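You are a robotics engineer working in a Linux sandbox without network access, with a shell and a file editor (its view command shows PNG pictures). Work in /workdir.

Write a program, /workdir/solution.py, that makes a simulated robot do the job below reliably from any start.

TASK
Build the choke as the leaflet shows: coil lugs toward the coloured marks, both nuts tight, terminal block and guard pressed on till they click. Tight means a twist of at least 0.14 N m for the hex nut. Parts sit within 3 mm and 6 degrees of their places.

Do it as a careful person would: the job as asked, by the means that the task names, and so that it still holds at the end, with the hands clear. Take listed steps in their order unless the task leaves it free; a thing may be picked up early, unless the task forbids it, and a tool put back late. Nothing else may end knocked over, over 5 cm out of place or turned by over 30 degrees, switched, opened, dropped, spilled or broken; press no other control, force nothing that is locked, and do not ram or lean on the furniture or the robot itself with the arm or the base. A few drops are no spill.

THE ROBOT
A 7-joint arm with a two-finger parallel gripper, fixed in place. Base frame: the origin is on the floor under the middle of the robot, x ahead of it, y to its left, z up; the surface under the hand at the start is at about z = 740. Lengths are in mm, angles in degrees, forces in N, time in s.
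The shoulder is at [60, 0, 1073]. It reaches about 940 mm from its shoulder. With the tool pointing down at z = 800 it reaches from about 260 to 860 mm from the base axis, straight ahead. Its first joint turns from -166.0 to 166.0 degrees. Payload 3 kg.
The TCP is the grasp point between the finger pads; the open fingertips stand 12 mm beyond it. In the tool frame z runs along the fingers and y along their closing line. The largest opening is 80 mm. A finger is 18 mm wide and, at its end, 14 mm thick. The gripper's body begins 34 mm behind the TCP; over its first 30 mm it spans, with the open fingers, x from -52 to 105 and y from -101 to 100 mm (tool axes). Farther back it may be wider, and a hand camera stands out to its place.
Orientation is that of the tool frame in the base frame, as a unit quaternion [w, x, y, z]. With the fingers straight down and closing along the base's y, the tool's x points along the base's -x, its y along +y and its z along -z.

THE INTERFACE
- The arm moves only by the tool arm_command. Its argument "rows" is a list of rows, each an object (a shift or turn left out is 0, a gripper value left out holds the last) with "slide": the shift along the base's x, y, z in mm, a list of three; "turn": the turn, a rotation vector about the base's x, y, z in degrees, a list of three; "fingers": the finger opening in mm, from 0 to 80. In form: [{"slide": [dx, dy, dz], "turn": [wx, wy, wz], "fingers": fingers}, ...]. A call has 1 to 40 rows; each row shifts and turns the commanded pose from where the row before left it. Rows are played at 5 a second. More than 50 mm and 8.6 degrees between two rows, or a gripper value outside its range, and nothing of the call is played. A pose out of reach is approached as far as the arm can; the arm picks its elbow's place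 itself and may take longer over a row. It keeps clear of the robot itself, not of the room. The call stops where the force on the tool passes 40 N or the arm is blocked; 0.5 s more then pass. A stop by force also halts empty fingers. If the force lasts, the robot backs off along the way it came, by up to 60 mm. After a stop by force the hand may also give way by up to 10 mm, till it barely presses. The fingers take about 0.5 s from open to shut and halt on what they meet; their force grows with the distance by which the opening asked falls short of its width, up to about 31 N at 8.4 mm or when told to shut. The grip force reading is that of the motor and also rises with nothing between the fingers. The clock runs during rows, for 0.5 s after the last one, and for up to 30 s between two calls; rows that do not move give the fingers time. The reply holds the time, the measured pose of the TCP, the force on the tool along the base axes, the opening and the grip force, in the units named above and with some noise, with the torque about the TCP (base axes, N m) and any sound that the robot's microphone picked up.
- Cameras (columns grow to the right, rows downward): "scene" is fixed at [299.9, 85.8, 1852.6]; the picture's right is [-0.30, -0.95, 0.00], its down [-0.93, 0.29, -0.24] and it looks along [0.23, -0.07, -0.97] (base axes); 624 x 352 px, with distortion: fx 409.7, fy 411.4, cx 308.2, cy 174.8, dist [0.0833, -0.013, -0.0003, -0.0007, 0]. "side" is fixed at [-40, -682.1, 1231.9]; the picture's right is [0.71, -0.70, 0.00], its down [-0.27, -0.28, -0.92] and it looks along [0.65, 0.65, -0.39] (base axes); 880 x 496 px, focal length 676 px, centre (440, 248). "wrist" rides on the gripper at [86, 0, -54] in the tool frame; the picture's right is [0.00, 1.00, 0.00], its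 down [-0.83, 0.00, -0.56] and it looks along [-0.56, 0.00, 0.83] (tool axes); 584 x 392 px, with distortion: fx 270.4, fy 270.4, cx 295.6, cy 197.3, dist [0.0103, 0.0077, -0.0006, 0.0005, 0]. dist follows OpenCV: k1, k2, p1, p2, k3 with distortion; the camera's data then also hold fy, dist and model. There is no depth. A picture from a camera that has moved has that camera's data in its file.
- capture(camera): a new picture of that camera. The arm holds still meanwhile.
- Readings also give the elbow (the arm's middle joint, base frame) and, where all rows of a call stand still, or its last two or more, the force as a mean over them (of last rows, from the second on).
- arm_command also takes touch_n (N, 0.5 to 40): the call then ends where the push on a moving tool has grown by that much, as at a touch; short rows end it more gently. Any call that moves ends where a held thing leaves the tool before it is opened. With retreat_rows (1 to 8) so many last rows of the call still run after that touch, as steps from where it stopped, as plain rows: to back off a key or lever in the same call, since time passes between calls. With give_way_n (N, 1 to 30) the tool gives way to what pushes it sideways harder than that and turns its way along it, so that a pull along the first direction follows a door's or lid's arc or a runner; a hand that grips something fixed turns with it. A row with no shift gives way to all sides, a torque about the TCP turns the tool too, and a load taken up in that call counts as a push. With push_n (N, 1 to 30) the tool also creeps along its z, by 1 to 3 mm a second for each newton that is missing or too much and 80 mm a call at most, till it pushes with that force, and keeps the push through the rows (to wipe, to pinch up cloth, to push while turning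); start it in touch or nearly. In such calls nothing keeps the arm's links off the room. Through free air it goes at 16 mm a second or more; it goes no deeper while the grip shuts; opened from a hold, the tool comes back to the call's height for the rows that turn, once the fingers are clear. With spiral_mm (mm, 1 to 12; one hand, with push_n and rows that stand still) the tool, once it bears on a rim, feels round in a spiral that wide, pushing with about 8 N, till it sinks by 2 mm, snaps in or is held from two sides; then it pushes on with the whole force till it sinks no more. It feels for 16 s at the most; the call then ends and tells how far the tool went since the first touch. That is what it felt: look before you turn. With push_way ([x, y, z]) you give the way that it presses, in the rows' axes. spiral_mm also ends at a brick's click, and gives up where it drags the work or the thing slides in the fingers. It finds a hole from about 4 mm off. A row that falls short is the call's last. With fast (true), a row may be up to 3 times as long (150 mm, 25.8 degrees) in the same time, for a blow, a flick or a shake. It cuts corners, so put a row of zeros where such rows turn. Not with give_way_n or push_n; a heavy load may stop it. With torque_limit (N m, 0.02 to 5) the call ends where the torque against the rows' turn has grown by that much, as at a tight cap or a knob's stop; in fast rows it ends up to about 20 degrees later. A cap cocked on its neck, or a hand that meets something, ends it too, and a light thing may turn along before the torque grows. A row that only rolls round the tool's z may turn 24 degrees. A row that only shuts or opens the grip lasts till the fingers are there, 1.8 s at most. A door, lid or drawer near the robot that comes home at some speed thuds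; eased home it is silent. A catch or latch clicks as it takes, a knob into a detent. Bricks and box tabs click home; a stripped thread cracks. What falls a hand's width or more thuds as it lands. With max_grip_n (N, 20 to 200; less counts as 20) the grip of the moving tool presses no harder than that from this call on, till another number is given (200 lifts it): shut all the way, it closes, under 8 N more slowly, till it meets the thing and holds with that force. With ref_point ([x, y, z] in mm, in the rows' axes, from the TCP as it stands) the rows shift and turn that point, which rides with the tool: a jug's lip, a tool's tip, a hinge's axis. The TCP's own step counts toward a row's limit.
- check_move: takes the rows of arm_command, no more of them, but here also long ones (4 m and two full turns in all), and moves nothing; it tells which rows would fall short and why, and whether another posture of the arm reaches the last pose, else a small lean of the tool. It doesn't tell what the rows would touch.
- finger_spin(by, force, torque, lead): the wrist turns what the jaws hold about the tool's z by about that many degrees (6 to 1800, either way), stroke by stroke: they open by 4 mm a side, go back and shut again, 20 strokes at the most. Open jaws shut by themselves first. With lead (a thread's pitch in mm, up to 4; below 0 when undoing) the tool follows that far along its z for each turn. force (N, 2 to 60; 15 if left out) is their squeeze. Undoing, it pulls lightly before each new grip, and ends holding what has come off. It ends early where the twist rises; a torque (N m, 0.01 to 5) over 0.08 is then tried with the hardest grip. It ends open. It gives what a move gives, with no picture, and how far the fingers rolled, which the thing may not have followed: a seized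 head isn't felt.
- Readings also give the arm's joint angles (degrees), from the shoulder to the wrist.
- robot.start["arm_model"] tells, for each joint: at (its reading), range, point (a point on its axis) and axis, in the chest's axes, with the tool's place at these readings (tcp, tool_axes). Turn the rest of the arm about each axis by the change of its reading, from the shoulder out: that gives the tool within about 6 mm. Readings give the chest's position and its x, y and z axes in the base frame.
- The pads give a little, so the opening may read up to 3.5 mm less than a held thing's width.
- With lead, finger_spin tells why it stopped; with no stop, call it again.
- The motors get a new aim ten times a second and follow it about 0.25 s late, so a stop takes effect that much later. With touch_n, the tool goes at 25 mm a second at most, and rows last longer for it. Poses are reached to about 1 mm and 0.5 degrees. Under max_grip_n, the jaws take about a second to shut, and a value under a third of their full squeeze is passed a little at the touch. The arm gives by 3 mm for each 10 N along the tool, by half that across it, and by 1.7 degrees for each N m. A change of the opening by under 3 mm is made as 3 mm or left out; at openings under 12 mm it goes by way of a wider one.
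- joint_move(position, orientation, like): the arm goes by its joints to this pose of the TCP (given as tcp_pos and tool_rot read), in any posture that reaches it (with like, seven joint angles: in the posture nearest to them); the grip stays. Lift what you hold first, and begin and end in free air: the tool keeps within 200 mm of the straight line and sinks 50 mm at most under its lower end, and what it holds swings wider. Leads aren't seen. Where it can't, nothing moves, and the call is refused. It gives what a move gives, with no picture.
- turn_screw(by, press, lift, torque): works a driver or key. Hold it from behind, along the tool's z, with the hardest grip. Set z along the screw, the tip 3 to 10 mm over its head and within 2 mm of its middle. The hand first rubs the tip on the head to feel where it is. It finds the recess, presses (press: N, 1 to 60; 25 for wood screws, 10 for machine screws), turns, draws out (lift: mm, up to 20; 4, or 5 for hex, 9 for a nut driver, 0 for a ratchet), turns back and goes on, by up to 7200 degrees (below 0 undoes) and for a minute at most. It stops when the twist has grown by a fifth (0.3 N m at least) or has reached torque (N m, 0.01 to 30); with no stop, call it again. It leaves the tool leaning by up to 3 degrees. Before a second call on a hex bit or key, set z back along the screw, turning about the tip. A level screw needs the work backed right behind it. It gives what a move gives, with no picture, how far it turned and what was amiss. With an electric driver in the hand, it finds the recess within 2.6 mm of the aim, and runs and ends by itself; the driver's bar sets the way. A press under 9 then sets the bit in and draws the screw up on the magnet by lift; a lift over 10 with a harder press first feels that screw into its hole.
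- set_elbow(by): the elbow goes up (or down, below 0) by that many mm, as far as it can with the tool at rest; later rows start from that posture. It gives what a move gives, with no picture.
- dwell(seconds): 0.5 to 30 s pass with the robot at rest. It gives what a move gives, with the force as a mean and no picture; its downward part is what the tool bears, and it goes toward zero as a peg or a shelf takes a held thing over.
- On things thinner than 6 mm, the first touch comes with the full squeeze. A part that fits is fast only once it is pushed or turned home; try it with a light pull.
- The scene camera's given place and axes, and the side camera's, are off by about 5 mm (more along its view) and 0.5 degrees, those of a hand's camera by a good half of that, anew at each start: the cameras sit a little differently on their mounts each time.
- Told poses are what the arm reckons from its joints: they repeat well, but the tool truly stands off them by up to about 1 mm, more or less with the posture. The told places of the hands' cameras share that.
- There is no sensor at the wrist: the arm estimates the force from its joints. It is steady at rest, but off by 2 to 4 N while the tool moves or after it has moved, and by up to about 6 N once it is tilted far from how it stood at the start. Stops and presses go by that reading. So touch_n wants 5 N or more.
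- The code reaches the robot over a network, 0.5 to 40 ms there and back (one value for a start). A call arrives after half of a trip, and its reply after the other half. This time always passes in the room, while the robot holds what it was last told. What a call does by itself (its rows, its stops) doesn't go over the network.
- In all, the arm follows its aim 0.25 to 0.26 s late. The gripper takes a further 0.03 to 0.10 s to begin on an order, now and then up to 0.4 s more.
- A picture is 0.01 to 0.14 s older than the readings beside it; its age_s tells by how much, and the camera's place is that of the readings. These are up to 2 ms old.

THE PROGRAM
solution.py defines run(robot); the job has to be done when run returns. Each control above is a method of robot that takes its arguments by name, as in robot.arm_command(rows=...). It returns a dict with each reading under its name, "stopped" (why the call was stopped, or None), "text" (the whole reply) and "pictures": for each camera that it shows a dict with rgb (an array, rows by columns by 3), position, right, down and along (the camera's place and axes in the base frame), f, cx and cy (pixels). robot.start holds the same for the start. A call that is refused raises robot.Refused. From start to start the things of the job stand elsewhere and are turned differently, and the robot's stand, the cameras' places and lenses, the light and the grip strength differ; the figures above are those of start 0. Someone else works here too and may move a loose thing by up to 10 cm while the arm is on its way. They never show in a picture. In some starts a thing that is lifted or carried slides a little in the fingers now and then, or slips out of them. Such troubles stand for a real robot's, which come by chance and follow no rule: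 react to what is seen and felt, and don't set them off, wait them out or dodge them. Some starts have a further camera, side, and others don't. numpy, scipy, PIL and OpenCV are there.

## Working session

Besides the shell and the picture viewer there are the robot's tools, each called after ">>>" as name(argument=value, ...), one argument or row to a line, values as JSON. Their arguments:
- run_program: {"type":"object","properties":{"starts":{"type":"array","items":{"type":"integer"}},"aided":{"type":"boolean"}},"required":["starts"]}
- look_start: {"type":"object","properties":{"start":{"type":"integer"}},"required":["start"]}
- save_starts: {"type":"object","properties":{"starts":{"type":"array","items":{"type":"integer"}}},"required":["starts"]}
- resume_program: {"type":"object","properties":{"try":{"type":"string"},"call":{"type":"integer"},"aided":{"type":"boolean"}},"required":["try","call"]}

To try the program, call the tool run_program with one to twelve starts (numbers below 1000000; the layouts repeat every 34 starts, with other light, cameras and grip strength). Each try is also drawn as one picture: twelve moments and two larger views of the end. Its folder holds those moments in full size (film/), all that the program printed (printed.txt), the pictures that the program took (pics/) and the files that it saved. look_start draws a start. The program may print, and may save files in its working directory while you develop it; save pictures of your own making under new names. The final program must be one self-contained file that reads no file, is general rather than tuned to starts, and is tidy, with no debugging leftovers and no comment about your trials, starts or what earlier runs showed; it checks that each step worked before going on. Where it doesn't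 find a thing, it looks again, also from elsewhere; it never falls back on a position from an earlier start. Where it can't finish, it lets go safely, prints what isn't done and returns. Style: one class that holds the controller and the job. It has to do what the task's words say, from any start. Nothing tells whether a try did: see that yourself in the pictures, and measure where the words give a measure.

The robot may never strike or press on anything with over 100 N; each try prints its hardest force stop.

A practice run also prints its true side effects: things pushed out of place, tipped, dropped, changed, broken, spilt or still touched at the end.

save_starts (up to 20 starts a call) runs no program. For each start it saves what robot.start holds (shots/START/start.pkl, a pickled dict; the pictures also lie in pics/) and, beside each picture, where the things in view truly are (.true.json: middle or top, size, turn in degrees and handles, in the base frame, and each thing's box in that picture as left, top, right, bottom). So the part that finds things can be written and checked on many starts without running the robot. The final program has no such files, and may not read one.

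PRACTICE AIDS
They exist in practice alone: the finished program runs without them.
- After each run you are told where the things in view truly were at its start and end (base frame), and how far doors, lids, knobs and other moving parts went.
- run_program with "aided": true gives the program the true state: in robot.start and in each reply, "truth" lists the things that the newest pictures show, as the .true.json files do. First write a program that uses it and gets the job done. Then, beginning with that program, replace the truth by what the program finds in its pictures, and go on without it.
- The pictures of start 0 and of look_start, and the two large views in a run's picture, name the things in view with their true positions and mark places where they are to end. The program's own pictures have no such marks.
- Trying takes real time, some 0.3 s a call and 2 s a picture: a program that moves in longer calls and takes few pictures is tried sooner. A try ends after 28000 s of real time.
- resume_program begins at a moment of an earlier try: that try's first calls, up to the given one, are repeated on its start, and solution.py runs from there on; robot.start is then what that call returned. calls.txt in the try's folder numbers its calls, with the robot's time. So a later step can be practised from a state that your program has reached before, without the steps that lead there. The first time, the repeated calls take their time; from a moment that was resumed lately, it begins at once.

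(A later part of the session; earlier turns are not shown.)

```bash
cd /workdir && wc -l src/*.py && cat ed.py mk.py
```

```text
   207 src/a_geometry.py
   190 src/b_parts.py
   143 src/c_vision.py
   207 src/d_search.py
    72 src/e_arm.py
  1172 src/f_control.py
  1991 total
def rep(old,new,f='f_control'):
    p=f'/workdir/src/{f}.py'; s=open(p).read()
    assert s.count(old)==1,(s.count(old),old[:80]); open(p,'w').write(s.replace(old,new))
def method(name,new,f='f_control'):
    """Replaces a whole method (or function) by new text."""
    import re
    p=f'/workdir/src/{f}.py'; s=open(p).read(); ind='    ' if f=='f_control' else ''
    m=re.search(rf'^{ind}def {name}\(.*?(?=^{ind}(?:def |@|# -----)|^def |^[A-Z]|\Z)',s,re.S|re.M); assert m,name
    tail='\n' if ind else '\n\n'
    open(p,'w').write(s[:m.start()]+(new.strip('\n')+'\n'+tail if new.strip() else '')+s[m.end():])
import glob,re
s=''.join(open(f).read() for f in sorted(glob.glob('/workdir/src/*.py')))
open('/workdir/sol.py','w').write(s)
open('/workdir/final.py','w').write(''.join(l for l in s.splitlines(True) if not re.match(r'\s*self\.note',l)))
compile(open('/workdir/final.py').read(),'final','exec')
```

```bash
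cd /workdir && sed -n 1,420p src/f_control.py
```

```text
# ---------------------------------------------------------------- the controller and the job

TOUCH = 8.  # N
STANDOFF = 55.
LEAST_PAD_AREA = 35.  # square mm
ALL_LEANS = (0, *(side * lean for lean in (10, 18, 25, 32, 39, 46, 55, 62, 69) for side in (-1, 1)))


class ChokeBuilder:
    """Moves the robot, keeps track of what is where, and does the job.

    A method raises RuntimeError where something goes wrong that another attempt may mend.
    """

    def __init__(self, robot):
        self.robot = robot
        self.arm = make_arm(robot.start)
        self.read(robot.start)
        self.aim = self.tool
        self.mount = np.eye(4)
        self.grey = np.array([130., 127., 121.])
        self.bench = 740.
        self.boards = []
        self.things = []
        self.lost = []
        self.sweeps = self.setbacks = 0
        self.core = None
        self.built = {}
        self.done = set()
        self.held = self.grasp = self.width = None
        self.clicked = False

    # ------------------------------------------------------------ moving

    def read(self, reply):
        w, x, y, z = reply['tool_rot']
        self.tool = pose(Rotation.from_quat([x, y, z, w]).as_matrix(), reply['tcp_pos'])
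        self.opening = reply['gripper_width']
        self.reply = reply

    def follow(self, path, opening=None, **options):
        """Plays a list of tool poses, one a row.  Tells whether the call ran to its end."""
        for first in range(0, len(path), 40):
            part = path[first:first + 40]
            steps = [step_between(a, b) for a, b in zip([self.aim] + part, part)]
            rows = [{'slide': s[:3].tolist(), 'turn': s[3:].tolist()} for s in steps]
            if opening is not None:
                rows[0]['fingers'] = float(np.clip(opening, 0, 80))
            self.read(self.robot.arm_command(rows=rows, **options))
            ended = not self.reply['stopped'] and np.linalg.norm(step_between(self.tool, part[-1])) < 6
            self.aim = part[-1] if ended else self.stopping_place([self.aim] + part)
            self.note_stop(ended)
            self.check_hold()
            if not ended:
                return False
        return True

    def stopping_place(self, path):
        """The commanded pose after a stop: the point of the path that is next to the tool."""
        fine = [path[0]] + [T for a, b in zip(path, path[1:]) for T in self.line(a, b, .4, .4)]
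        nearest = min(fine, key=lambda T: gap(T, self.tool) + 30 * np.abs(T - self.tool)[:3, :3].max())
        return nearest if np.linalg.norm(step_between(nearest, self.tool)) < 3 else self.tool

    @staticmethod
    def line(A, B, stride=25., degrees=6.):
        step = step_between(A, B)
        count = int(max(np.linalg.norm(step[:3]) / stride, np.linalg.norm(step[3:]) / degrees)) + 1
        return [stepped(A, step * k / count) for k in range(1, count + 1)]

    def move(self, goal, stride=20., **options):
        return self.follow(self.line(self.aim, goal, stride), **options)

    def rise(self, height, stride=20., **options):
        return self.move(shift(z=height) @ self.aim, stride, **options)

    def set_fingers(self, opening):
        self.follow([self.aim], opening)

    def grip(self, width):
        """Shuts the fingers, again if a jolt halts them.  Tells whether they squeeze something of about that width."""
        any(self.follow([self.aim], 0) for _ in range(3))
        self.note('grip', self.opening, self.reply['grasp_force'])
        return -1.9 < self.opening - width < 1.4 and self.reply['grasp_force'] > 10

    def settle(self, goal):
        """Comes down to a pose as exactly as the friction in the joints lets it."""
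        end = goal
        for attempt in range(8):
            start = shift(z=3) @ end
            if not self.follow(self.line(self.aim, start, 15) + [start] + self.line(start, end, 2)):
                raise RuntimeError('the hand met something on its way')
            error = step_between(self.tool, goal)
            self.note('settle', error)
            if max(np.linalg.norm(error[:2]), abs(error[5]) * self.held.shape.radius / 80) < .3 + attempt / 30:
                break
            end = stepped(end, .7 * error)
        self.aim = self.tool

    def arc(self, a, b):
        """Poses from one set of polar values to another, starting and ending gently."""
        rough = [from_polar(self.arm, a + (b - a) * k / 8) for k in range(9)]
        steps = np.array([step_between(A, B) for A, B in zip(rough, rough[1:])])
        stride, degrees = (36, 7) if self.held else (46, 8)
        length = 8 * max(np.linalg.norm(steps[:, :3], axis=1).max() / stride,
                         np.linalg.norm(steps[:, 3:], axis=1).max() / degrees)
        if length < .01:
            return []
        count = int(length) + 3
        speeds = np.minimum(1, np.minimum(np.arange(1, count + 1), np.arange(count, 0, -1)) / 3)
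        if speeds.sum() < length:
            speeds = np.insert(speeds, count // 2, 1.)
        return [from_polar(self.arm, a + (b - a) * k) for k in np.cumsum(speeds) / speeds.sum()]

    def route(self, start, goal, opening):
        """The lowest clear way up, across and down to a pose, or None."""
        a, b = polar(self.arm, start), polar(self.arm, goal)
        lowest = max(a[2], b[2])
        if gap(start, goal) > 70:
            lowest = max(lowest, self.bench + (110 if self.held else 85))
        for radius, lift in [(radius, lift) for radius in (1000, 620, 480) for lift in (0, 30, 60, 100, 150, 220)]:
            stops = [np.r_[v[0], min(v[1], r), lowest + lift, v[3:]]
                     for v, r in ((a, 1000), (a, radius), (b, radius), (b, 1000))]
            across = [T for u, v in zip(stops, stops[1:]) for T in self.arc(u, v)]
            path = self.arc(a, stops[0]) + across + self.arc(stops[-1], b) or [goal]
            if all(self.room(T, opening, carrying=True) > 8 for T in across) and self.reaches(path[1:] + [goal]).min() > -3:
                return path
        return None

    def mend_posture(self):
        """Brings the arm back to its usual posture, elbow up, if it has drifted from it and there is room."""
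        now, usual = np.array(self.reply['joint angles']), postures(self.arm, [self.aim])[0][0]
        if abs(now - usual)[2] > 25 and usual[3] < self.arm.range[3, 1] - 2:
            turns, places = forward(self.arm, np.linspace(now, usual, 7))[:2]
            if all(self.room(pose(R, p), self.opening, carrying=True) > 20 for R, p in zip(turns, places)):
                x, y, z, w = Rotation.from_matrix(self.aim[:3, :3]).as_quat()
                self.read(self.robot.joint_move(position=self.aim[:3, 3].tolist(), orientation=[w, x, y, z],
                                                like=usual.tolist()))
                self.note('posture', now.round(), np.round(self.reply['joint angles']), step_between(self.aim, self.tool), self.reply['stopped'])
                self.aim = self.stopping_place([self.aim])
                self.check_hold()

    def low_way(self, goal):
        """The first stretch of the way to a higher pose, for as far as the held part can be carried low."""
        a, b = polar(self.arm, self.aim), polar(self.arm, goal)
        for share in np.linspace(1, .2, 9) if self.held and b[2] > a[2] + 20 else ():
            path = self.arc(a, np.r_[a[:2] + share * (b - a)[:2], a[2], b[3:]])
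            if path and all(self.room(T, self.opening, carrying=True) > 12 for T in path[::-1]) \
                    and self.reaches(path).min() > 0 and self.route(path[-1], goal, self.opening):
                return path
        return []

    def travel(self, goal, opening=None):
        self.mend_posture()
        low = self.low_way(goal)
        path = self.route(low[-1] if low else self.aim, goal, max(self.opening, opening or 0))
        if path is None:
            raise RuntimeError('there is no clear way for the arm')
        if not self.follow(low + path + [goal], opening):
            raise RuntimeError('the arm was stopped on its way')

    # ------------------------------------------------------------ what the hand can do where

    @property
    def ground(self):
        """What a loose part may lie on."""
        plate = [thing('plate', self.core.pose, PLATE, margin=self.core.margin)] if self.core else []
        return [thing('bench', shift(z=self.bench), BENCH, margin=.6)] + self.boards + plate

    def others(self, *but):
        return [o for o in self.things if o is not self.held and not any(o is b for b in but)]

    def loose(self):
        return [o for o in self.others() if o.kind in PARTS and not o.seated]

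    def room(self, T, opening, but=None, carrying=False, things=None):
        """The room that the hand has at pose T, beyond what it should leave around everything."""
        jaws = fingers(round(opening))
        least = 30.
        for other in self.ground + self.others() if things is None else things:
            least = min(least, clearance(PALM, T, other.shape, other.pose) - max(other.margin, 2.5))
            if other is not but:
                least = min(least, clearance(jaws, T, other.shape, other.pose) - other.margin)
            if carrying and self.held:
                least = min(least, clearance(self.held.shape, T @ inv(self.grasp), other.shape, other.pose))
            if least < -12:
                break
        return least

    def reaches(self, poses, but=None):
        """For each pose, the degrees that the joints have to spare; below 0 if the arm can't be there."""
        joints, spare = postures(self.arm, poses)
        balls = forearms(self.arm, joints).reshape(-1, 3)
        for other in self.ground + self.others(but):
            local = apply(inv(other.pose), balls)
            hit = ((local > other.shape.low - FOREARM_RADIUS) & (local < other.shape.high + FOREARM_RADIUS)).all(1)
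            if hit.any():
                hit[hit] = outside(other.shape, local[hit]) < FOREARM_RADIUS
                spare[hit.reshape(len(spare), -1).any(1)] = -10.
        return spare

    def grasps(self, part, leans):
        """The ways to take a part as it lies, the cheapest first.  G is the tool's pose in the part's frame."""
        spec, R = KINDS[part.kind], part.pose[:3, :3]
        found = []
        for line, width, at in spec.grips:
            if abs(R @ line @ UP) > .45:
                continue
            down = -upward(part)
            if abs(down @ line) > .1:
                continue
            for y in (line, -line):
                for lean in leans:
                    z = rotation(y * lean) @ down
                    G = pose(np.array([np.cross(y, z), y, z]).T, at - PAD_MIDDLE * z)
                    beyond = (apply(G, fingers(round(width)).corners) @ down).max() - np.abs(spec.half * down).sum()
                    G = shift(*-down * max(0, beyond + (2 if part.kind == 'nut' and not lean else .7))) @ G
                    if apply(part.pose @ G, PALM.corners)[:, 2].min() > self.bench:
                        found.append(SimpleNamespace(G=G, width=width, lean=lean, cost=abs(lean) / 10))
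        ends = [T for g in found for T in (part.pose @ g.G, part.pose @ g.G @ shift(z=-STANDOFF),
                                           shift(z=STANDOFF) @ part.pose @ g.G)]
        spare = self.reaches(ends, but=part).reshape(-1, 3).min(1) if found else []
        for g, degrees in zip(found, spare):
            g.cost += max(0, 14 - degrees) / 4
        return sorted((g for g, degrees in zip(found, spare) if degrees > 3), key=lambda g: g.cost)

    def fit_fingers(self, part, g):
        """Draws a grasp back till the fingers clear the ground, and picks the opening.

        Adds to the grasp's cost, and tells whether it can be used.
        """
        near = [o for o in self.ground + self.others() if gap(o.pose, part.pose) < o.shape.radius + 320]
        back = unit(part.pose[2, :3] - g.G[:3, 1] * (part.pose[2, :3] @ g.G[:3, 1]))
        for slack in (14, 9, 5):
            opening, G = min(g.width + slack, 80), g.G
            for _ in range(3):
                short = -min(clearance(fingers(round(opening)), part.pose @ G, o.shape, o.pose) - o.margin
                             for o in self.ground)
                G = shift(*back * max(short, 0)) @ G
            covered = pad_area(part.kind, G)
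            if covered > LEAST_PAD_AREA and all(self.room(part.pose @ G @ shift(z=-h), opening + min(h / 4, 3), part, things=near) > -.2
                                    for h in (0, 12, 30)):
                tight = 4 - self.room(part.pose @ G, opening, part, things=[o for o in near if o.margin > 1])
                g.G, g.opening = G, opening
                g.cost += (14 - slack) / 6 + max(0, 105 - covered) / 25 + max(0, tight) / 4
                return True
        return False

    def way_on(self, step, G, opening, but=None):
        """How to bring a part that is held as G onto the core: (cost, which like pose, height to let go at), or None."""
        seat, spec = self.core.pose @ step.seat, KINDS[step.kind]
        to_rim = step.rim - step.seat[2, 3] + spec.half[2]
        if any(clearance(spec.shape, shift(z=h) @ seat, o.shape, o.pose) < 0
               for o in self.loose() if o is not but for h in np.arange(0, to_rim + 30, 6)):
            return None
        lifts = np.linspace(to_rim - 4, 0, int(to_rim / 3)) if step.kind in ('collar', 'coil') else [0]
        built = [self.core] + list(self.built.values())
        ways = []
        for S in spec.alike:
            T = seat @ S @ G
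            if T[2, 2] > -.8:
                continue
            lift = None
            for h in [THREAD_START] if step.kind == 'nut' else lifts:
                if (self.room(shift(z=h) @ T, opening, things=built) < 0
                        or self.room(shift(z=h) @ T, opening, things=self.others(but, *built)) < 0):
                    break
                lift = h
            if lift is not None:
                spare = self.reaches([shift(z=lift) @ T, shift(z=160 - step.seat[2, 3] + spec.half[2]) @ T], but).min()
                if spare > 3:
                    ways.append((lift / 15 + max(0, (70 if step.kind == 'nut' else 14) - spare) / 12, S, lift))
        return min(ways, key=lambda way: way[0], default=None)

    def leans_for(self, step):
        """The leans with which a part may be held for its step.  Small and pressed ones lean only if the arm has to."""
        upright = from_polar(self.arm, [*polar(self.arm, self.core.pose @ step.seat @ DOWN)[:3], 0, 0, 0])
        return ALL_LEANS[:5] if step.kind in ('collar', 'coil', 'yoke') or self.reaches([upright])[0] < 5 else (0,)

    def plan_direct(self, part, step):
        """The best grasp with which the part can go straight onto the core, or None."""
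        if flips_needed(part.kind, upward(part)):
            return None
        best = None
        for g in self.grasps(part, self.leans_for(step)):
            if best and g.cost >= best.cost:
                break
            if g.width == KINDS[part.kind].grips[0][1] and self.fit_fingers(part, g):
                way = self.way_on(step, g.G, g.width + 8, but=part)
                if way:
                    g.cost += way[0]
                    best = g if best is None or g.cost < best.cost else best
        return best

    def free_spots(self, part):
        """Places on the boards, away from the bench's edge, to set a part down; the roomiest and handiest first."""
        spots = np.array([apply(board.pose, (x, y * np.sign(board.pose[:2, 1] @ board.pose[:2, 3]), BOARD_TOP))
                          for board in self.boards for x in range(-105, 106, 30) for y in range(-30, 91, 30)])
        if not self.boards:
            return []
        clutter = np.concatenate([apply(o.pose, o.shape.frame[::4]) for o in self.others(part)])
        free = np.linalg.norm(spots[:, None, :2] - clutter[:, :2], axis=2).min(1)
        radius = np.linalg.norm(spots[:, :2] - self.arm.points[0, :2], axis=1)
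        cost = np.maximum(0, 140 - free) + np.abs(radius - 560) / 4 + np.linalg.norm(spots - part.pose[:3, 3], axis=1) / 20
        chosen = []
        for spot in spots[np.argsort(cost)]:
            if len(chosen) < 12 and all(np.linalg.norm(spot - other) > 50 for other in chosen):
                chosen.append(spot)
        return chosen

    def plan_set_down(self, part, G, opening, up, tipped, step=None):
        """The tool's pose for letting a part, held as G, go on a board so that it comes to lie with an axis up.

        tipped: the direction in the part that points up as it is let go.  With a step, the part has to be of use there.
        """
        rests = [turn('z', yaw) @ pose(rotation(swing(tipped, UP))) for yaw in range(0, 360, 20)]
        body, jaws, palm = (apply(rests[0] @ T, shape.corners)[:, 2].min() for T, shape in
                            ((np.eye(4), part.shape), (G, fingers(round(opening))), (G, PALM)))
        height = max(-body, .8 - jaws, 4 - palm)
        if height + body > 4:
            return None
        trials = 0
        for spot in self.free_spots(part):
            poses = [shift(*spot + height * UP) @ R for R in rests]
            spare = np.minimum(*(self.reaches([P @ G @ shift(z=-d) for P in poses], part) for d in (0, 50)))
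            turned = [abs(polar(self.arm, P @ G)[3] - polar(self.arm, part.pose @ G)[3]) for P in poses]
            for k in np.argsort(np.array(turned) / 10 - np.minimum(spare, 30)):
                lying = shift(*spot) @ pose(rotation(swing(poses[k][:3, :3] @ up, UP)) @ poses[k][:3, :3])
                lying = shift(z=spot[2] - apply(lying, part.shape.corners)[:, 2].min()) @ lying
                if (spare[k] > 5 and ground_level(self.ground, apply(lying, 1.1 * part.shape.corners)).min() > spot[2] - 1
                        and all(clearance(part.shape, lying, o.shape, o.pose) > 18 for o in self.others(part))
                        and self.room(poses[k] @ G, opening, things=self.others(part)) > 3):
                    if step is None or self.supposing(part, lying, lambda: self.plan_use(part, step)):
                        return poses[k] @ G
                    trials += 1
                    if trials == 12:
                        return None
        return None

    @staticmethod
    def supposing(part, lying, plan):
        """What a function would plan if a part lay in a certain pose."""
        now, part.pose = part.pose, lying
        result = plan()
        part.pose = now
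        return result

    def plan_use(self, part, step):
        return self.plan_move(part, step) if flips_needed(part.kind, upward(part)) else self.plan_direct(part, step)

    def plan_move(self, part, step=None):
        """A grasp, and a pose to let go at, that bring a part onto free ground and more nearly upright; or None."""
        now = upward(part)
        flips = flips_needed(part.kind, now)
        options = []
        for g in self.grasps(part, ALL_LEANS):
            if not flips:
                options.append((g.cost, g, now, now))
            for up in (side * np.cross(now, g.G[:3, 1]) for side in (-1, 1)):
                if flips_needed(part.kind, up) < flips:
                    for tilt in {'nut': (25, 33), 'coil': (0, 15, 28)}.get(part.kind, (0,)):
                        tipped = rotation(unit(np.cross(up, now)) * tilt) @ up
                        lean = angle(g.G[:3, 2], -tipped)
                        options.append((max(abs(g.lean), lean) / 10 + tilt / 20, g, up, tipped))
        usable = ((g, up, tipped) for _, g, up, tipped in sorted(options, key=lambda option: option[0])
                  if angle(g.G[:3, 2], -tipped) < 75 and (hasattr(g, 'opening') or self.fit_fingers(part, g)))
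        for g, g.up, tipped in islice(usable, 12):
            g.release = self.plan_set_down(part, g.G, g.width + 8, g.up, tipped, step)
            if g.release is not None:
                return g
        return None

    def slid(self, part, motion):
        """Where a part comes to lie after a level motion; None if it would meet a board's edge or another thing."""
        near = [(o, min(4, clearance(part.shape, part.pose, o.shape, o.pose) - 1.5)) for o in self.others(part)]
        count = int(np.abs(apply(motion(1) @ part.pose, part.shape.corners) - apply(part.pose, part.shape.corners)).max() / 3)
        T = part.pose
        for k in range(count + 1):
            T = motion(1 / (count + 1)) @ T
            points = apply(T, part.shape.frame)
            levels = ground_level(self.ground, points)
            if (levels > points[:, 2] + 4).any() or any(clearance(part.shape, T, o.shape, o.pose, 5) < least for o, least in near):
                return None
            if np.ptp(levels) > 1 or (points[:, 2] - levels).min() > 2:
                T = lay_down(part.shape, T, self.ground)
        return lay_down(part.shape, lay_down(part.shape, T, self.ground), self.ground)

    def pushes(self, part, at, motion):
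        """Poses of the shut fingers just behind a point of a part, for pushing it through a motion."""
        ahead = unit(apply(motion(.01), at) - at)
        points = apply(part.pose, part.shape.frame)
        points = points[np.abs((points - at) @ np.cross(UP, ahead)) < 16]
        depth = (points - at) @ ahead
        behind, top = at + ahead * depth.min(), points[depth < depth.min() + 6, 2].max()
        poses = []
        for lean in (0, -15, 15, -30, 30):
            for a in (0, 180, 90, 270):
                R = turn('z', heading(ahead) + a) @ DOWN @ turn('y', lean)
                tips = apply(R, np.concatenate(fingers(0).solids[:2]))
                low = lowest_point(tips)
                T = shift(*behind - low - ahead * (((tips - low) @ ahead).max() + 4)) @ R
                track = np.concatenate([apply(motion(share), tips + T[:3, 3]) for share in np.linspace(0, 1, 7)])
                level = ground_level(self.ground, track).max() + 2
                if level + 3 < top:
                    poses.append(shift(z=level - behind[2]) @ T)
        return poses

    def drags(self, part, at, opening):
        """Poses of the fingertips on top of a part, over a point of it."""
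        top = at + part.pose[:3, :3] @ (upward(part) * KINDS[part.kind].half)
        turned = [turn('z', heading(top - self.arm.points[0]) + a) @ DOWN @ turn('y', lean)
                  for lean in (0, -20, 20, -31, 31, -38, 38, -48, 48) for a in range(0, 360, 30)]
        return [shift(*top - lowest_point(apply(R, fingers(opening).corners))) @ R for R in turned]

    def slides(self, part):
        """Level motions for a part, the simplest first: (whether it is dragged, where it is touched, the motion).

        A long part that is touched near one end swings about the other.
        """
        middle = part.pose[:3, 3]
```

```bash
cd /workdir && sed -n 420,800p src/f_control.py
```

```text
        middle = part.pose[:3, 3]
        axes = [unit(side * axis * (1, 1, 0)) for axis in part.pose[:3, :3].T for side in (1, -1) if abs(axis[2]) < .6]
        inward = unit((self.arm.points[0] - middle) * (1, 1, 0))
        compass = [rotation(a * UP) @ inward for a in (0, 40, -40, 90, -90, 135, -135, 180)]
        ends = [side * part.pose[:3, 0] * KINDS[part.kind].half[0] for side in (1, -1)]
        options = [(length + 90 * dragged, dragged, middle, level_motion(middle, length * direction, 0))
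                   for length in (36, 60, 90, 130) for dragged in (False, True)
                   for direction in (compass if dragged else axes)]
        options += [(cost + 2 * abs(a), dragged, middle + share * end, level_motion(middle - end, 0 * end, a))
                    for cost, dragged, share in ((60, False, .65), (150, True, .65), (250, True, 0))
                    for end in ends if np.hypot(*end[:2]) > 40 for a in (20, -20, 35, -35, 55, -55)]
        return [option[1:] for option in sorted(options, key=lambda option: option[0])]

    def plan_slide(self, part, step):
        """A way to push or drag a part to where it can be taken, even if it stops a little short; or None."""
        for dragged, at, motion in self.slides(part):
            opening = 14 if dragged and part.kind != 'nut' and motion(1)[0, 1] == 0 else 0
            starts = self.drags(part, at, opening) if dragged else self.pushes(part, at, motion)
            lying = self.slid(part, lambda share: motion(.8 * share)) if starts else None
            if (lying is None or not self.supposing(part, lying, lambda: self.plan_move(part, step))
                    or not dragged and self.slid(part, motion) is None):
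                continue
            hand = level_motion(at, apply(motion(1), at) - at, 0) if dragged else motion
            stations = [shift(z=STANDOFF), shift(z=25), shift(), hand(.5), hand(1), shift(z=30) @ hand(1)]
            spare = self.reaches([S @ T for T in starts for S in stations], part).reshape(len(starts), -1).min(1)
            for T, degrees in zip(starts, spare):
                if degrees > 1 and all(self.room(S @ T, opening, but=part) > 0 for S in stations):
                    return SimpleNamespace(start=T, motion=hand, opening=opening, dragged=dragged, lying=lying)
        return None

    # ------------------------------------------------------------ looking

    def snap(self):
        view = make_view(self.robot.capture(camera='wrist')['pictures']['wrist'], self.mount, self.opening)
        self.tool = view.tool
        if self.held:
            self.held.pose = self.tool @ inv(self.grasp)
            view.blockers = [thing(self.held.kind, self.held.pose)]
        return view

    def look_at(self, point, distance, roll=0., pitch=0., but=None):
        """A picture of a point, from as near to the wanted place as the arm and the room allow."""
        out = point - self.arm.points[0]
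        options = sorted(((abs(r) / 30 + abs(p) / 12 + d / 25, r, p, d) for r in range(-90, 91, 30)
                          for p in (-24, -12, 0, 12, 24) for d in (0, 35, 70, 130)), key=lambda o: o[0])
        poses = []
        for _, r, p, d in options:
            R = turn('z', heading(out) + roll + r) @ DOWN @ turn('y', pitch + p)
            poses.append(shift(*point) @ R @ pose(CAMERA[:3, :3]) @ shift(z=-distance - d) @ inv(CAMERA))
        around = point + np.array([(x, y, 6) for x in (-12, 12) for y in (-12, 12)])
        screens = [o for o in self.others(but) if outside(o.shape, apply(inv(o.pose), [point]))[0] > 6]
        poses = [T for T, spare in zip(poses, self.reaches(poses)) if spare > 6]
        for must_clear in (screens, []):
            for T in poses:
                if self.room(T, 80, carrying=True) > 12 and not any(
                        hidden(o.shape, apply(inv(o.pose) @ T, CAMERA[:3, 3]), apply(inv(o.pose), around), 0).any()
                        for o in must_clear):
                    self.travel(T, None if self.held else 80)
                    return self.snap()
        raise RuntimeError('there is no place to look from')

    def overview(self, azimuth, radius, tilt):
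        """A picture from high over the bench, with the camera so far out from the shoulder and tilted outward."""
        poses = [shift(*self.arm.points[0, :2], self.bench + 345) @ turn('z', azimuth) @ shift(radius - less)
                 @ turn('y', -tilt) @ turn('z', 90) @ turn('x', 180) @ inv(CAMERA) for less in range(0, 161, 20)]
        for T, spare in zip(poses, self.reaches(poses)):
            if spare > 5 and self.room(T, 80) > 10:
                self.travel(T, 80)
                break
        return self.snap()

    def plans(self, views, middle, size):
        """A function that lays the views onto a plane at some height over the bench."""
        return lru_cache(None)(lambda level, cell: from_above(views, ground_grid(middle, (size, size), cell),
                                                              self.bench + level))

    def measure(self, kind, T, views, but=None):
        """Fits a thing of some kind to the views, from pose T and from the turns of it that look nearly the same."""
        spec, others = KINDS[kind], self.others(but)
        views = best_views(views, spec.shape, T, 3 if spec.grips else 8)

        def fitted(start):
            if spec.grips:
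                return fit_part(spec.shape, start, views, self.ground, others)
            return fit(spec.shape, start, views, (6, 4, 2.5, 1.5), LEVEL, others)

        first = fitted(T)
        fits = [first] + [fitted(first.pose @ turn('z', a)) for a in spec.near if first.share > .15]
        for f in fits:
            if kind == 'core' and not shows_marks(views, thing(kind, f.pose), self.grey):
                f.proof = -np.inf
        best = max(fits, key=lambda f: f.proof)
        found = thing(kind, best.pose, margin={'core': 2., 'leaflet': 8.}.get(kind, .6 if 'board' in kind else 3.))
        found.share, found.proof = best.share, best.proof / len(spec.shape.points)
        if kind == 'coil':
            hues = hues_at(views, apply(found.pose, WINDING), others + [found], self.grey)
            found.colour = max(hues, key=hues.get) if max(hues.values()) > .25 else None
        return found

    def taken(self, kind, T):
        """Whether a thing of this kind at pose T would be inside something that is known."""
        points = apply(T, KINDS[kind].shape.inner)
        rivals = self.others() + (self.boards if 'board' in kind or kind == 'leaflet' else [])
        return any((outside(o.shape, apply(inv(o.pose), points)) < -.5).mean() > .1 for o in rivals
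                   if gap(o.pose, T) < o.shape.radius + KINDS[kind].shape.radius)

    def leads(self, kind, lie, views, plan_at, most):
        """The likeliest things of a kind that the views show lying in a certain way."""
        spec, found = KINDS[kind], []
        raised = kind in PARTS or kind == 'spanner'
        points, directions, level = top_edges(spec.shape, lie)
        rest = -apply(lie, spec.shape.corners)[:, 2].min()
        plan = plan_at(8 * round((level + rest + 4 * raised) / 8), 4 if spec.shape.radius > 190 else 2)
        ways = sum((lie @ S @ inv(lie))[2, 2] > .9 for S in spec.alike)
        ways *= len(spec.near) + 1 if abs(lie[2, 2]) > .9 else 1
        for score, x, y, a in likely_places(plan, points, directions, 360 / ways)[:150]:
            if sum(o.proof > 0 for o in found) == most or len(found) > most + 10 or score < .3:
                break
            z = ground_level(self.ground, np.array([[x, y, 0]]))[0] if raised else self.bench
            T = shift(x, y, z + rest) @ turn('z', a) @ lie
            if kind == 'leaflet' and T[:2, 1] @ (x, y) < 0:
                T = T @ turn('z', 180)
            if 200 < np.hypot(x, y) < 1020 and painted_as(spec, T, plan, self.grey) and not self.taken(kind, T):
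                found.append(self.measure(kind, lay_down(spec.shape, T, self.ground) if raised else T, views))
                found[-1].rank = score + min(found[-1].proof, .8)
        return [o for o in found if o.proof > (.2 if len(views) > 2 and kind != 'core' else .11)]

    def missing(self, kind):
        return KINDS[kind].count - sum(o.kind == kind for o in self.boards + self.things)

    def find_missing(self, kinds, views, plan_at, any_way=False):
        """Searches the views for the things of some kinds that aren't known, and adds what it finds."""
        for kind in kinds:
            spec = KINDS[kind]
            missing = self.missing(kind)
            lies = spec.lies if any_way else spec.lies[:2 if kind in ('nut', 'yoke') else 1]
            leads = [o for lie in lies if missing > 0
                     for o in self.leads(kind, lie, views, plan_at, missing + (6 if kind == 'nut' else 1))]
            for found in sorted(leads, key=lambda o: -o.rank):
                if missing and not self.taken(kind, found.pose):
                    (self.boards if 'board' in kind else self.things).append(found)
                    self.note('found', kind, found.colour, untwist(found.pose), found.share, found.proof)
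                    missing -= 1

    def forget(self, part):
        self.things = [o for o in self.things if o is not part]
        self.built = {name: o for name, o in self.built.items() if o is not part}
        self.done &= set(self.built)
        self.lost.append(part)

    def forget_moved(self, views):
        """Forgets the loose parts that the views should show but don't.  Tells whether there were any."""
        gone = [o for o in self.loose() if best_views(views, o.shape, o.pose, 1, .8, self.others(o))
                and min(gap(view.camera, o.pose) for view in views) < 380
                and self.measure(o.kind, o.pose, views, but=o).share < .28]
        for part in gone:
            self.note('gone', part.kind, part.pose[:3, 3])
            self.forget(part)
        return bool(gone)

    def find_core(self):
        """Looks to either side, farther and farther, till the core is seen.  Gives the views by their azimuth."""
        start = polar(self.arm, self.tool)[0]
        views = {}
        for radius in (370, 520):
            for k in (0, 1, -1, 2, -2, 3, -3, 4, -4, 5, -5):
                azimuth = start - 25 * k * (1 if start > 0 else -1)
                if abs(azimuth) < 110:
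                    view = views[azimuth, radius] = self.overview(azimuth, radius, 12)
                    middle = apply(view.camera, (0, -100, 345))
                    self.find_missing(['core'], list(views.values()), self.plans(list(views.values()), middle, 900))
                    if self.things:
                        self.core = self.things[0]
                        return views
        raise RuntimeError('the core is not to be seen')

    def sweep(self, seen=()):
        """Pictures of the whole bench round the core, near and far; from other places each time."""
        azimuth, radius = polar(self.arm, self.core.pose)[:2]
        side = 1 if polar(self.arm, self.aim)[0] > azimuth else -1
        wider = 1 + .2 * (self.sweeps % 3)
        self.sweeps += 1
        near = [(azimuth + side * wider * a, 370, 12) for a in (50, 25, 0, -25, -50)]
        far = [(azimuth + side * wider * a, max(radius + 90, 570), 23) for a in (-45, -27, -9, 9, 27, 45)]
        return [self.overview(*place) for place in near + far
                if not any(abs(a - place[0]) < 12 and r == place[1] for a, r in seen)]

    def survey(self):
        """Finds the core, how the camera sits on the hand, and everything else on the bench."""
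        self.boards, self.things, self.core = [], [], None
        seen = self.find_core()
        views = list(seen.values()) + self.sweep(seen)
        self.core.pose = self.measure('core', self.core.pose, views, but=self.core).pose
        self.calibrate(views, views)
        plan_at = self.plans(views, self.core.pose[:3, 3], 1400)
        self.find_missing(FURNITURE[:2], views, plan_at)
        if self.boards:
            self.grey = np.median(np.concatenate([colours_at(views, apply(o.pose, o.shape.inner))
                                                  for o in self.boards]), 0)
        self.find_missing(FURNITURE[2:], views, plan_at)
        middle = apply(self.core.pose, (0, 0, 55))
        self.calibrate([self.look_at(middle, distance, roll, pitch, but=self.core) for distance, roll, pitch in
                        ((240, -70, 0), (230, -30, 25), (260, 0, -10), (230, 40, 25), (240, 80, 0))], views)
        self.find_missing(PARTS, views, self.plans(views, self.core.pose[:3, 3], 1400))
        if any(map(self.missing, KINDS)):
            self.search_bench()

    def calibrate(self, views, earlier):
        """Measures how the camera sits on the hand from views of the core, and corrects some earlier views."""
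        T, mount, share = calibrate(self.core.shape, self.core.pose, views, self.mount)
        self.note('calibrated', untwist(mount), untwist(T), share, self.grey)
        if share < .3:
            raise RuntimeError('the core is not where it seemed to be')
        self.core.pose, self.mount = T, mount
        for view in earlier:
            view.camera = view.told @ mount

    def search_bench(self):
        """Looks all over the bench, and then at the core, for whatever is missing."""
        views = self.sweep()
        self.forget_moved(views)
        self.find_missing(FURNITURE + PARTS, views, self.plans(views, self.core.pose[:3, 3], 1500), any_way=True)
        self.lost = [thing(kind, self.core.pose @ shift(x)) for kind in PARTS if self.missing(kind) for x in (-65, 65)]
        self.search_lost()

    def search_lost(self):
        """Looks round the places where parts were that have slipped or been moved.  Tells whether it found them."""
        kinds = {o.kind for o in self.lost}
        while self.lost:
            middle, kind = np.r_[self.lost[0].pose[:2, 3], self.bench + 40], self.lost[0].kind
            views = [self.look_at(middle, 270, roll, pitch, but=self.core) for roll, pitch in ((-75, 10), (0, 30), (75, 10))]
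            self.forget_moved(views)
            self.find_missing(PARTS, views, self.plans(views, middle, 600), any_way=True)
            if self.missing(kind):
                self.find_fallen(kind, views, middle)
            self.lost = [o for o in self.lost if self.missing(o.kind)
                         and (o.kind != kind or np.linalg.norm(o.pose[:2, 3] - middle[:2]) > 80)]
        return not any(map(self.missing, kinds))

    def find_fallen(self, kind, views, middle):
        """Searches round a point for a part that may lean on something or lie on top of it, and adds it."""
        spec, known = KINDS[kind], [o for o in self.others() if gap(o.pose, shift(*middle)) < 300 + o.shape.radius]
        for view in sorted(views, key=lambda view: view.camera[2, 2]):
            fits = []
            for _, T in likely_poses(spec, view, middle, known + self.boards, self.grey)[:40]:
                ray = unit(T[:3, 3] - view.camera[:3, 3])
                starts = [shift(*d * ray) @ T for d in range(-24, 25, 8)]
                fits += [fit(spec.shape, T, views, (5,), others=known) for T in starts
                         if apply(T, spec.shape.corners)[:, 2].min() > self.bench - 10]
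            leads = [self.measure(kind, f.pose, views) for f in sorted(fits, key=lambda f: -f.proof)[:12]]
            leads = [o for o in leads if o.share > .5 and o.proof > .2 and not self.taken(kind, o.pose)]
            self.note('fallen', kind, [(untwist(inv(self.core.pose) @ o.pose).round(), o.share, o.proof) for o in sorted(leads, key=lambda o: -o.proof)[:2]])
            if leads:
                self.things.append(max(leads, key=lambda o: o.proof))
                self.count_if_seated(self.things[-1])
                return

    def count_if_seated(self, part):
        """Counts a part as put on if it has fallen onto a seat that it suits."""
        for step in STEPS:
            if (step.kind, step.colour) == (part.kind, part.colour) and step.name not in self.built:
                seat = self.core.pose @ step.seat
                off = min((untwist(inv(seat @ S) @ part.pose) for S in KINDS[step.kind].alike), key=np.linalg.norm)
                height, turned = (20, 40) if step.kind == 'nut' else (3, 5)
                if (np.abs(off) < (2.5, 2.5, height, 6, 6, turned)).all():
                    part.pose = part.pose if step.kind == 'nut' else seat
                    self.clicked = False
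                    self.count_as_built(step, part)

    def count_as_built(self, step, part):
        part.seated, part.margin = True, .3
        self.built[step.name] = part

    def inspect(self, part):
        """Looks closely at a loose part and what is round it.  Gives the part as it is found, or None."""
        views = []
        for roll in np.roll((0, 70, -70), self.setbacks):
            views.append(self.look_at(part.pose[:3, 3], 160 + part.shape.radius / 2, roll, but=part))
            self.forget(part)
            self.forget_moved(views)
            plan_at = self.plans(views, part.pose[:3, 3], 240 + 2 * part.shape.radius)
            leads = [self.measure(part.kind, part.pose, views)]
            leads += [o for lie in KINDS[part.kind].lies for o in self.leads(part.kind, lie, views, plan_at, 2)]
            found = max(leads, key=lambda o: o.proof * (.85 if flips_needed(o.kind, upward(o)) else 1))
            self.note('inspect', part.kind, found.colour, untwist(inv(part.pose) @ found.pose), found.share, [(o.pose[2, 2], o.proof) for o in sorted(leads, key=lambda o: -o.proof)[:3]])
            if found.share < (.45 if len(views) == 3 else .3) or found.proof < .08:
                break
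            self.lost = [o for o in self.lost if o is not part]
            self.things.append(found)
            part, found.views = found, views
            if found.share > .62 and not self.setbacks:
                break
        self.search_lost()
        return part if any(o is part for o in self.things) else None

    def look_in_hand(self, view):
        """Measures anew how the held part sits between the fingers."""
        view.blockers = []
        part, expected = self.held, self.tool @ inv(self.grasp)

        def best(starts, reaches):
            return max((fit(part.shape, T, [view], reaches, (3, 1, 3, 1, 5, 1), axes=self.tool[:3, :3]) for T in starts),
                       key=lambda f: f.proof)

        found = best([expected], (8, 5, 3, 2, 1.5))
        if found.share < .55:
            found = best([expected] + [self.tool @ shift(x, 0, z) @ turn('y', a) @ inv(self.grasp) for x in (-5, 0, 5)
                                       for z in (0, 5) for a in (-16, -8, 0, 8, 16)], (8, 5, 3, 2, 1.5))
        found = best([shift(*x * self.tool[:3, 0]) @ found.pose for x in (0, -2.2, 2.2)], (4, 2.5, 1.5))
        self.note('in hand', untwist(inv(expected) @ found.pose), found.share)
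        if found.share < .25:
            raise RuntimeError(f'the {part.kind} is not seen in the fingers')
        part.pose, self.grasp = found.pose, inv(found.pose) @ self.tool
        view.blockers = [thing(part.kind, part.pose)]

    # ------------------------------------------------------------ taking and setting down

    def check_hold(self):
        if self.held and self.opening < self.width - 4:
            part, self.held = self.held, None
            part.pose = self.tool @ inv(self.grasp)
            self.forget(part)
            raise RuntimeError(f'the {part.kind} slipped out of the fingers')

    def check_still_there(self, part):
        view = self.snap()
        if self.forget_moved([view]) or fit(part.shape, part.pose, [view], others=self.others(part)).share < .3:
            raise RuntimeError(f'the {part.kind}, or something near it, has been moved')
        part.views = part.views[-2:] + [view]

    def take(self, part, g):
        """Takes a part and lifts it.  Tells False, with nothing taken, where a nearer look shows it turned otherwise."""
        above = part.pose @ g.G @ shift(z=-STANDOFF)
        self.travel(above, 80 if self.room(above, 80) > 0 else g.opening)
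        self.check_still_there(part)
        found = self.measure(part.kind, part.pose, part.views, but=part)
        change, part.pose = untwist(inv(part.pose) @ found.pose), found.pose
        self.note('before grasp', change, found.share)
        if np.abs(change[:3]).max() > 4 or np.abs(change[3:]).max() > 12:
            return False
        goal = self.above_ground(part.pose @ g.G, g.opening)
        local = apply(inv(goal) @ part.pose, part.shape.frame)
        clear = FINGERTIP + 5 - local[np.abs(local[:, 0]) < 12, 2].min()
        self.follow([self.aim] + self.line(self.aim, goal @ shift(z=-clear - 8), 20), g.opening)
        self.move(goal @ shift(z=-clear), 5)
        for _ in range(2):
            if self.move(goal, 5, touch_n=TOUCH) or gap(self.tool, goal) < 2:
                break
            self.move(goal @ shift(z=-clear), 8)
        else:
            raise RuntimeError(f'the fingers met something beside the {part.kind}')
        if not self.grip(g.width):
            raise RuntimeError(f'the fingers missed the {part.kind}')
        self.held, self.width = part, self.opening
        self.grasp = inv(part.pose) @ self.tool
        self.grasp[:3, 3] += g.G[:3, 1] * (g.G[:3, 1] @ (g.G[:3, 3] - self.grasp[:3, 3]))
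        self.grasp[:3, :3] = rotation(swing(self.grasp[:3, 1], g.G[:3, 1])) @ self.grasp[:3, :3]
        self.follow([shift(z=h) @ self.aim for h in (3, 10, 22, 38, 52, 60)])
        return True

    def above_ground(self, T, opening):
        """A pose of the tool, raised so far that the fingers don't touch the ground."""
        return shift(z=max(0, *(o.margin - clearance(fingers(round(opening)), T, o.shape, o.pose)
                                for o in self.ground))) @ T

    def let_go(self):
        self.held.pose = self.tool @ inv(self.grasp)
        self.held = None
        self.set_fingers(self.opening + 8)

    def set_down(self, release=None, up=None):
        """Sets the held part down on a board, at a planned pose of the tool or else as it hangs now."""
        part = self.held
        if release is None:
            part.pose = self.tool @ inv(self.grasp)
            up = upward(part)
            release = self.plan_set_down(part, self.grasp, self.width + 8, up, up)
            if release is None:
                release = self.plan_set_down(part, self.grasp, self.width + 8, up, self.grasp[:3, :3] @ -UP)
            if release is None:
                raise RuntimeError(f'there is no place to set the {part.kind} down')
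```

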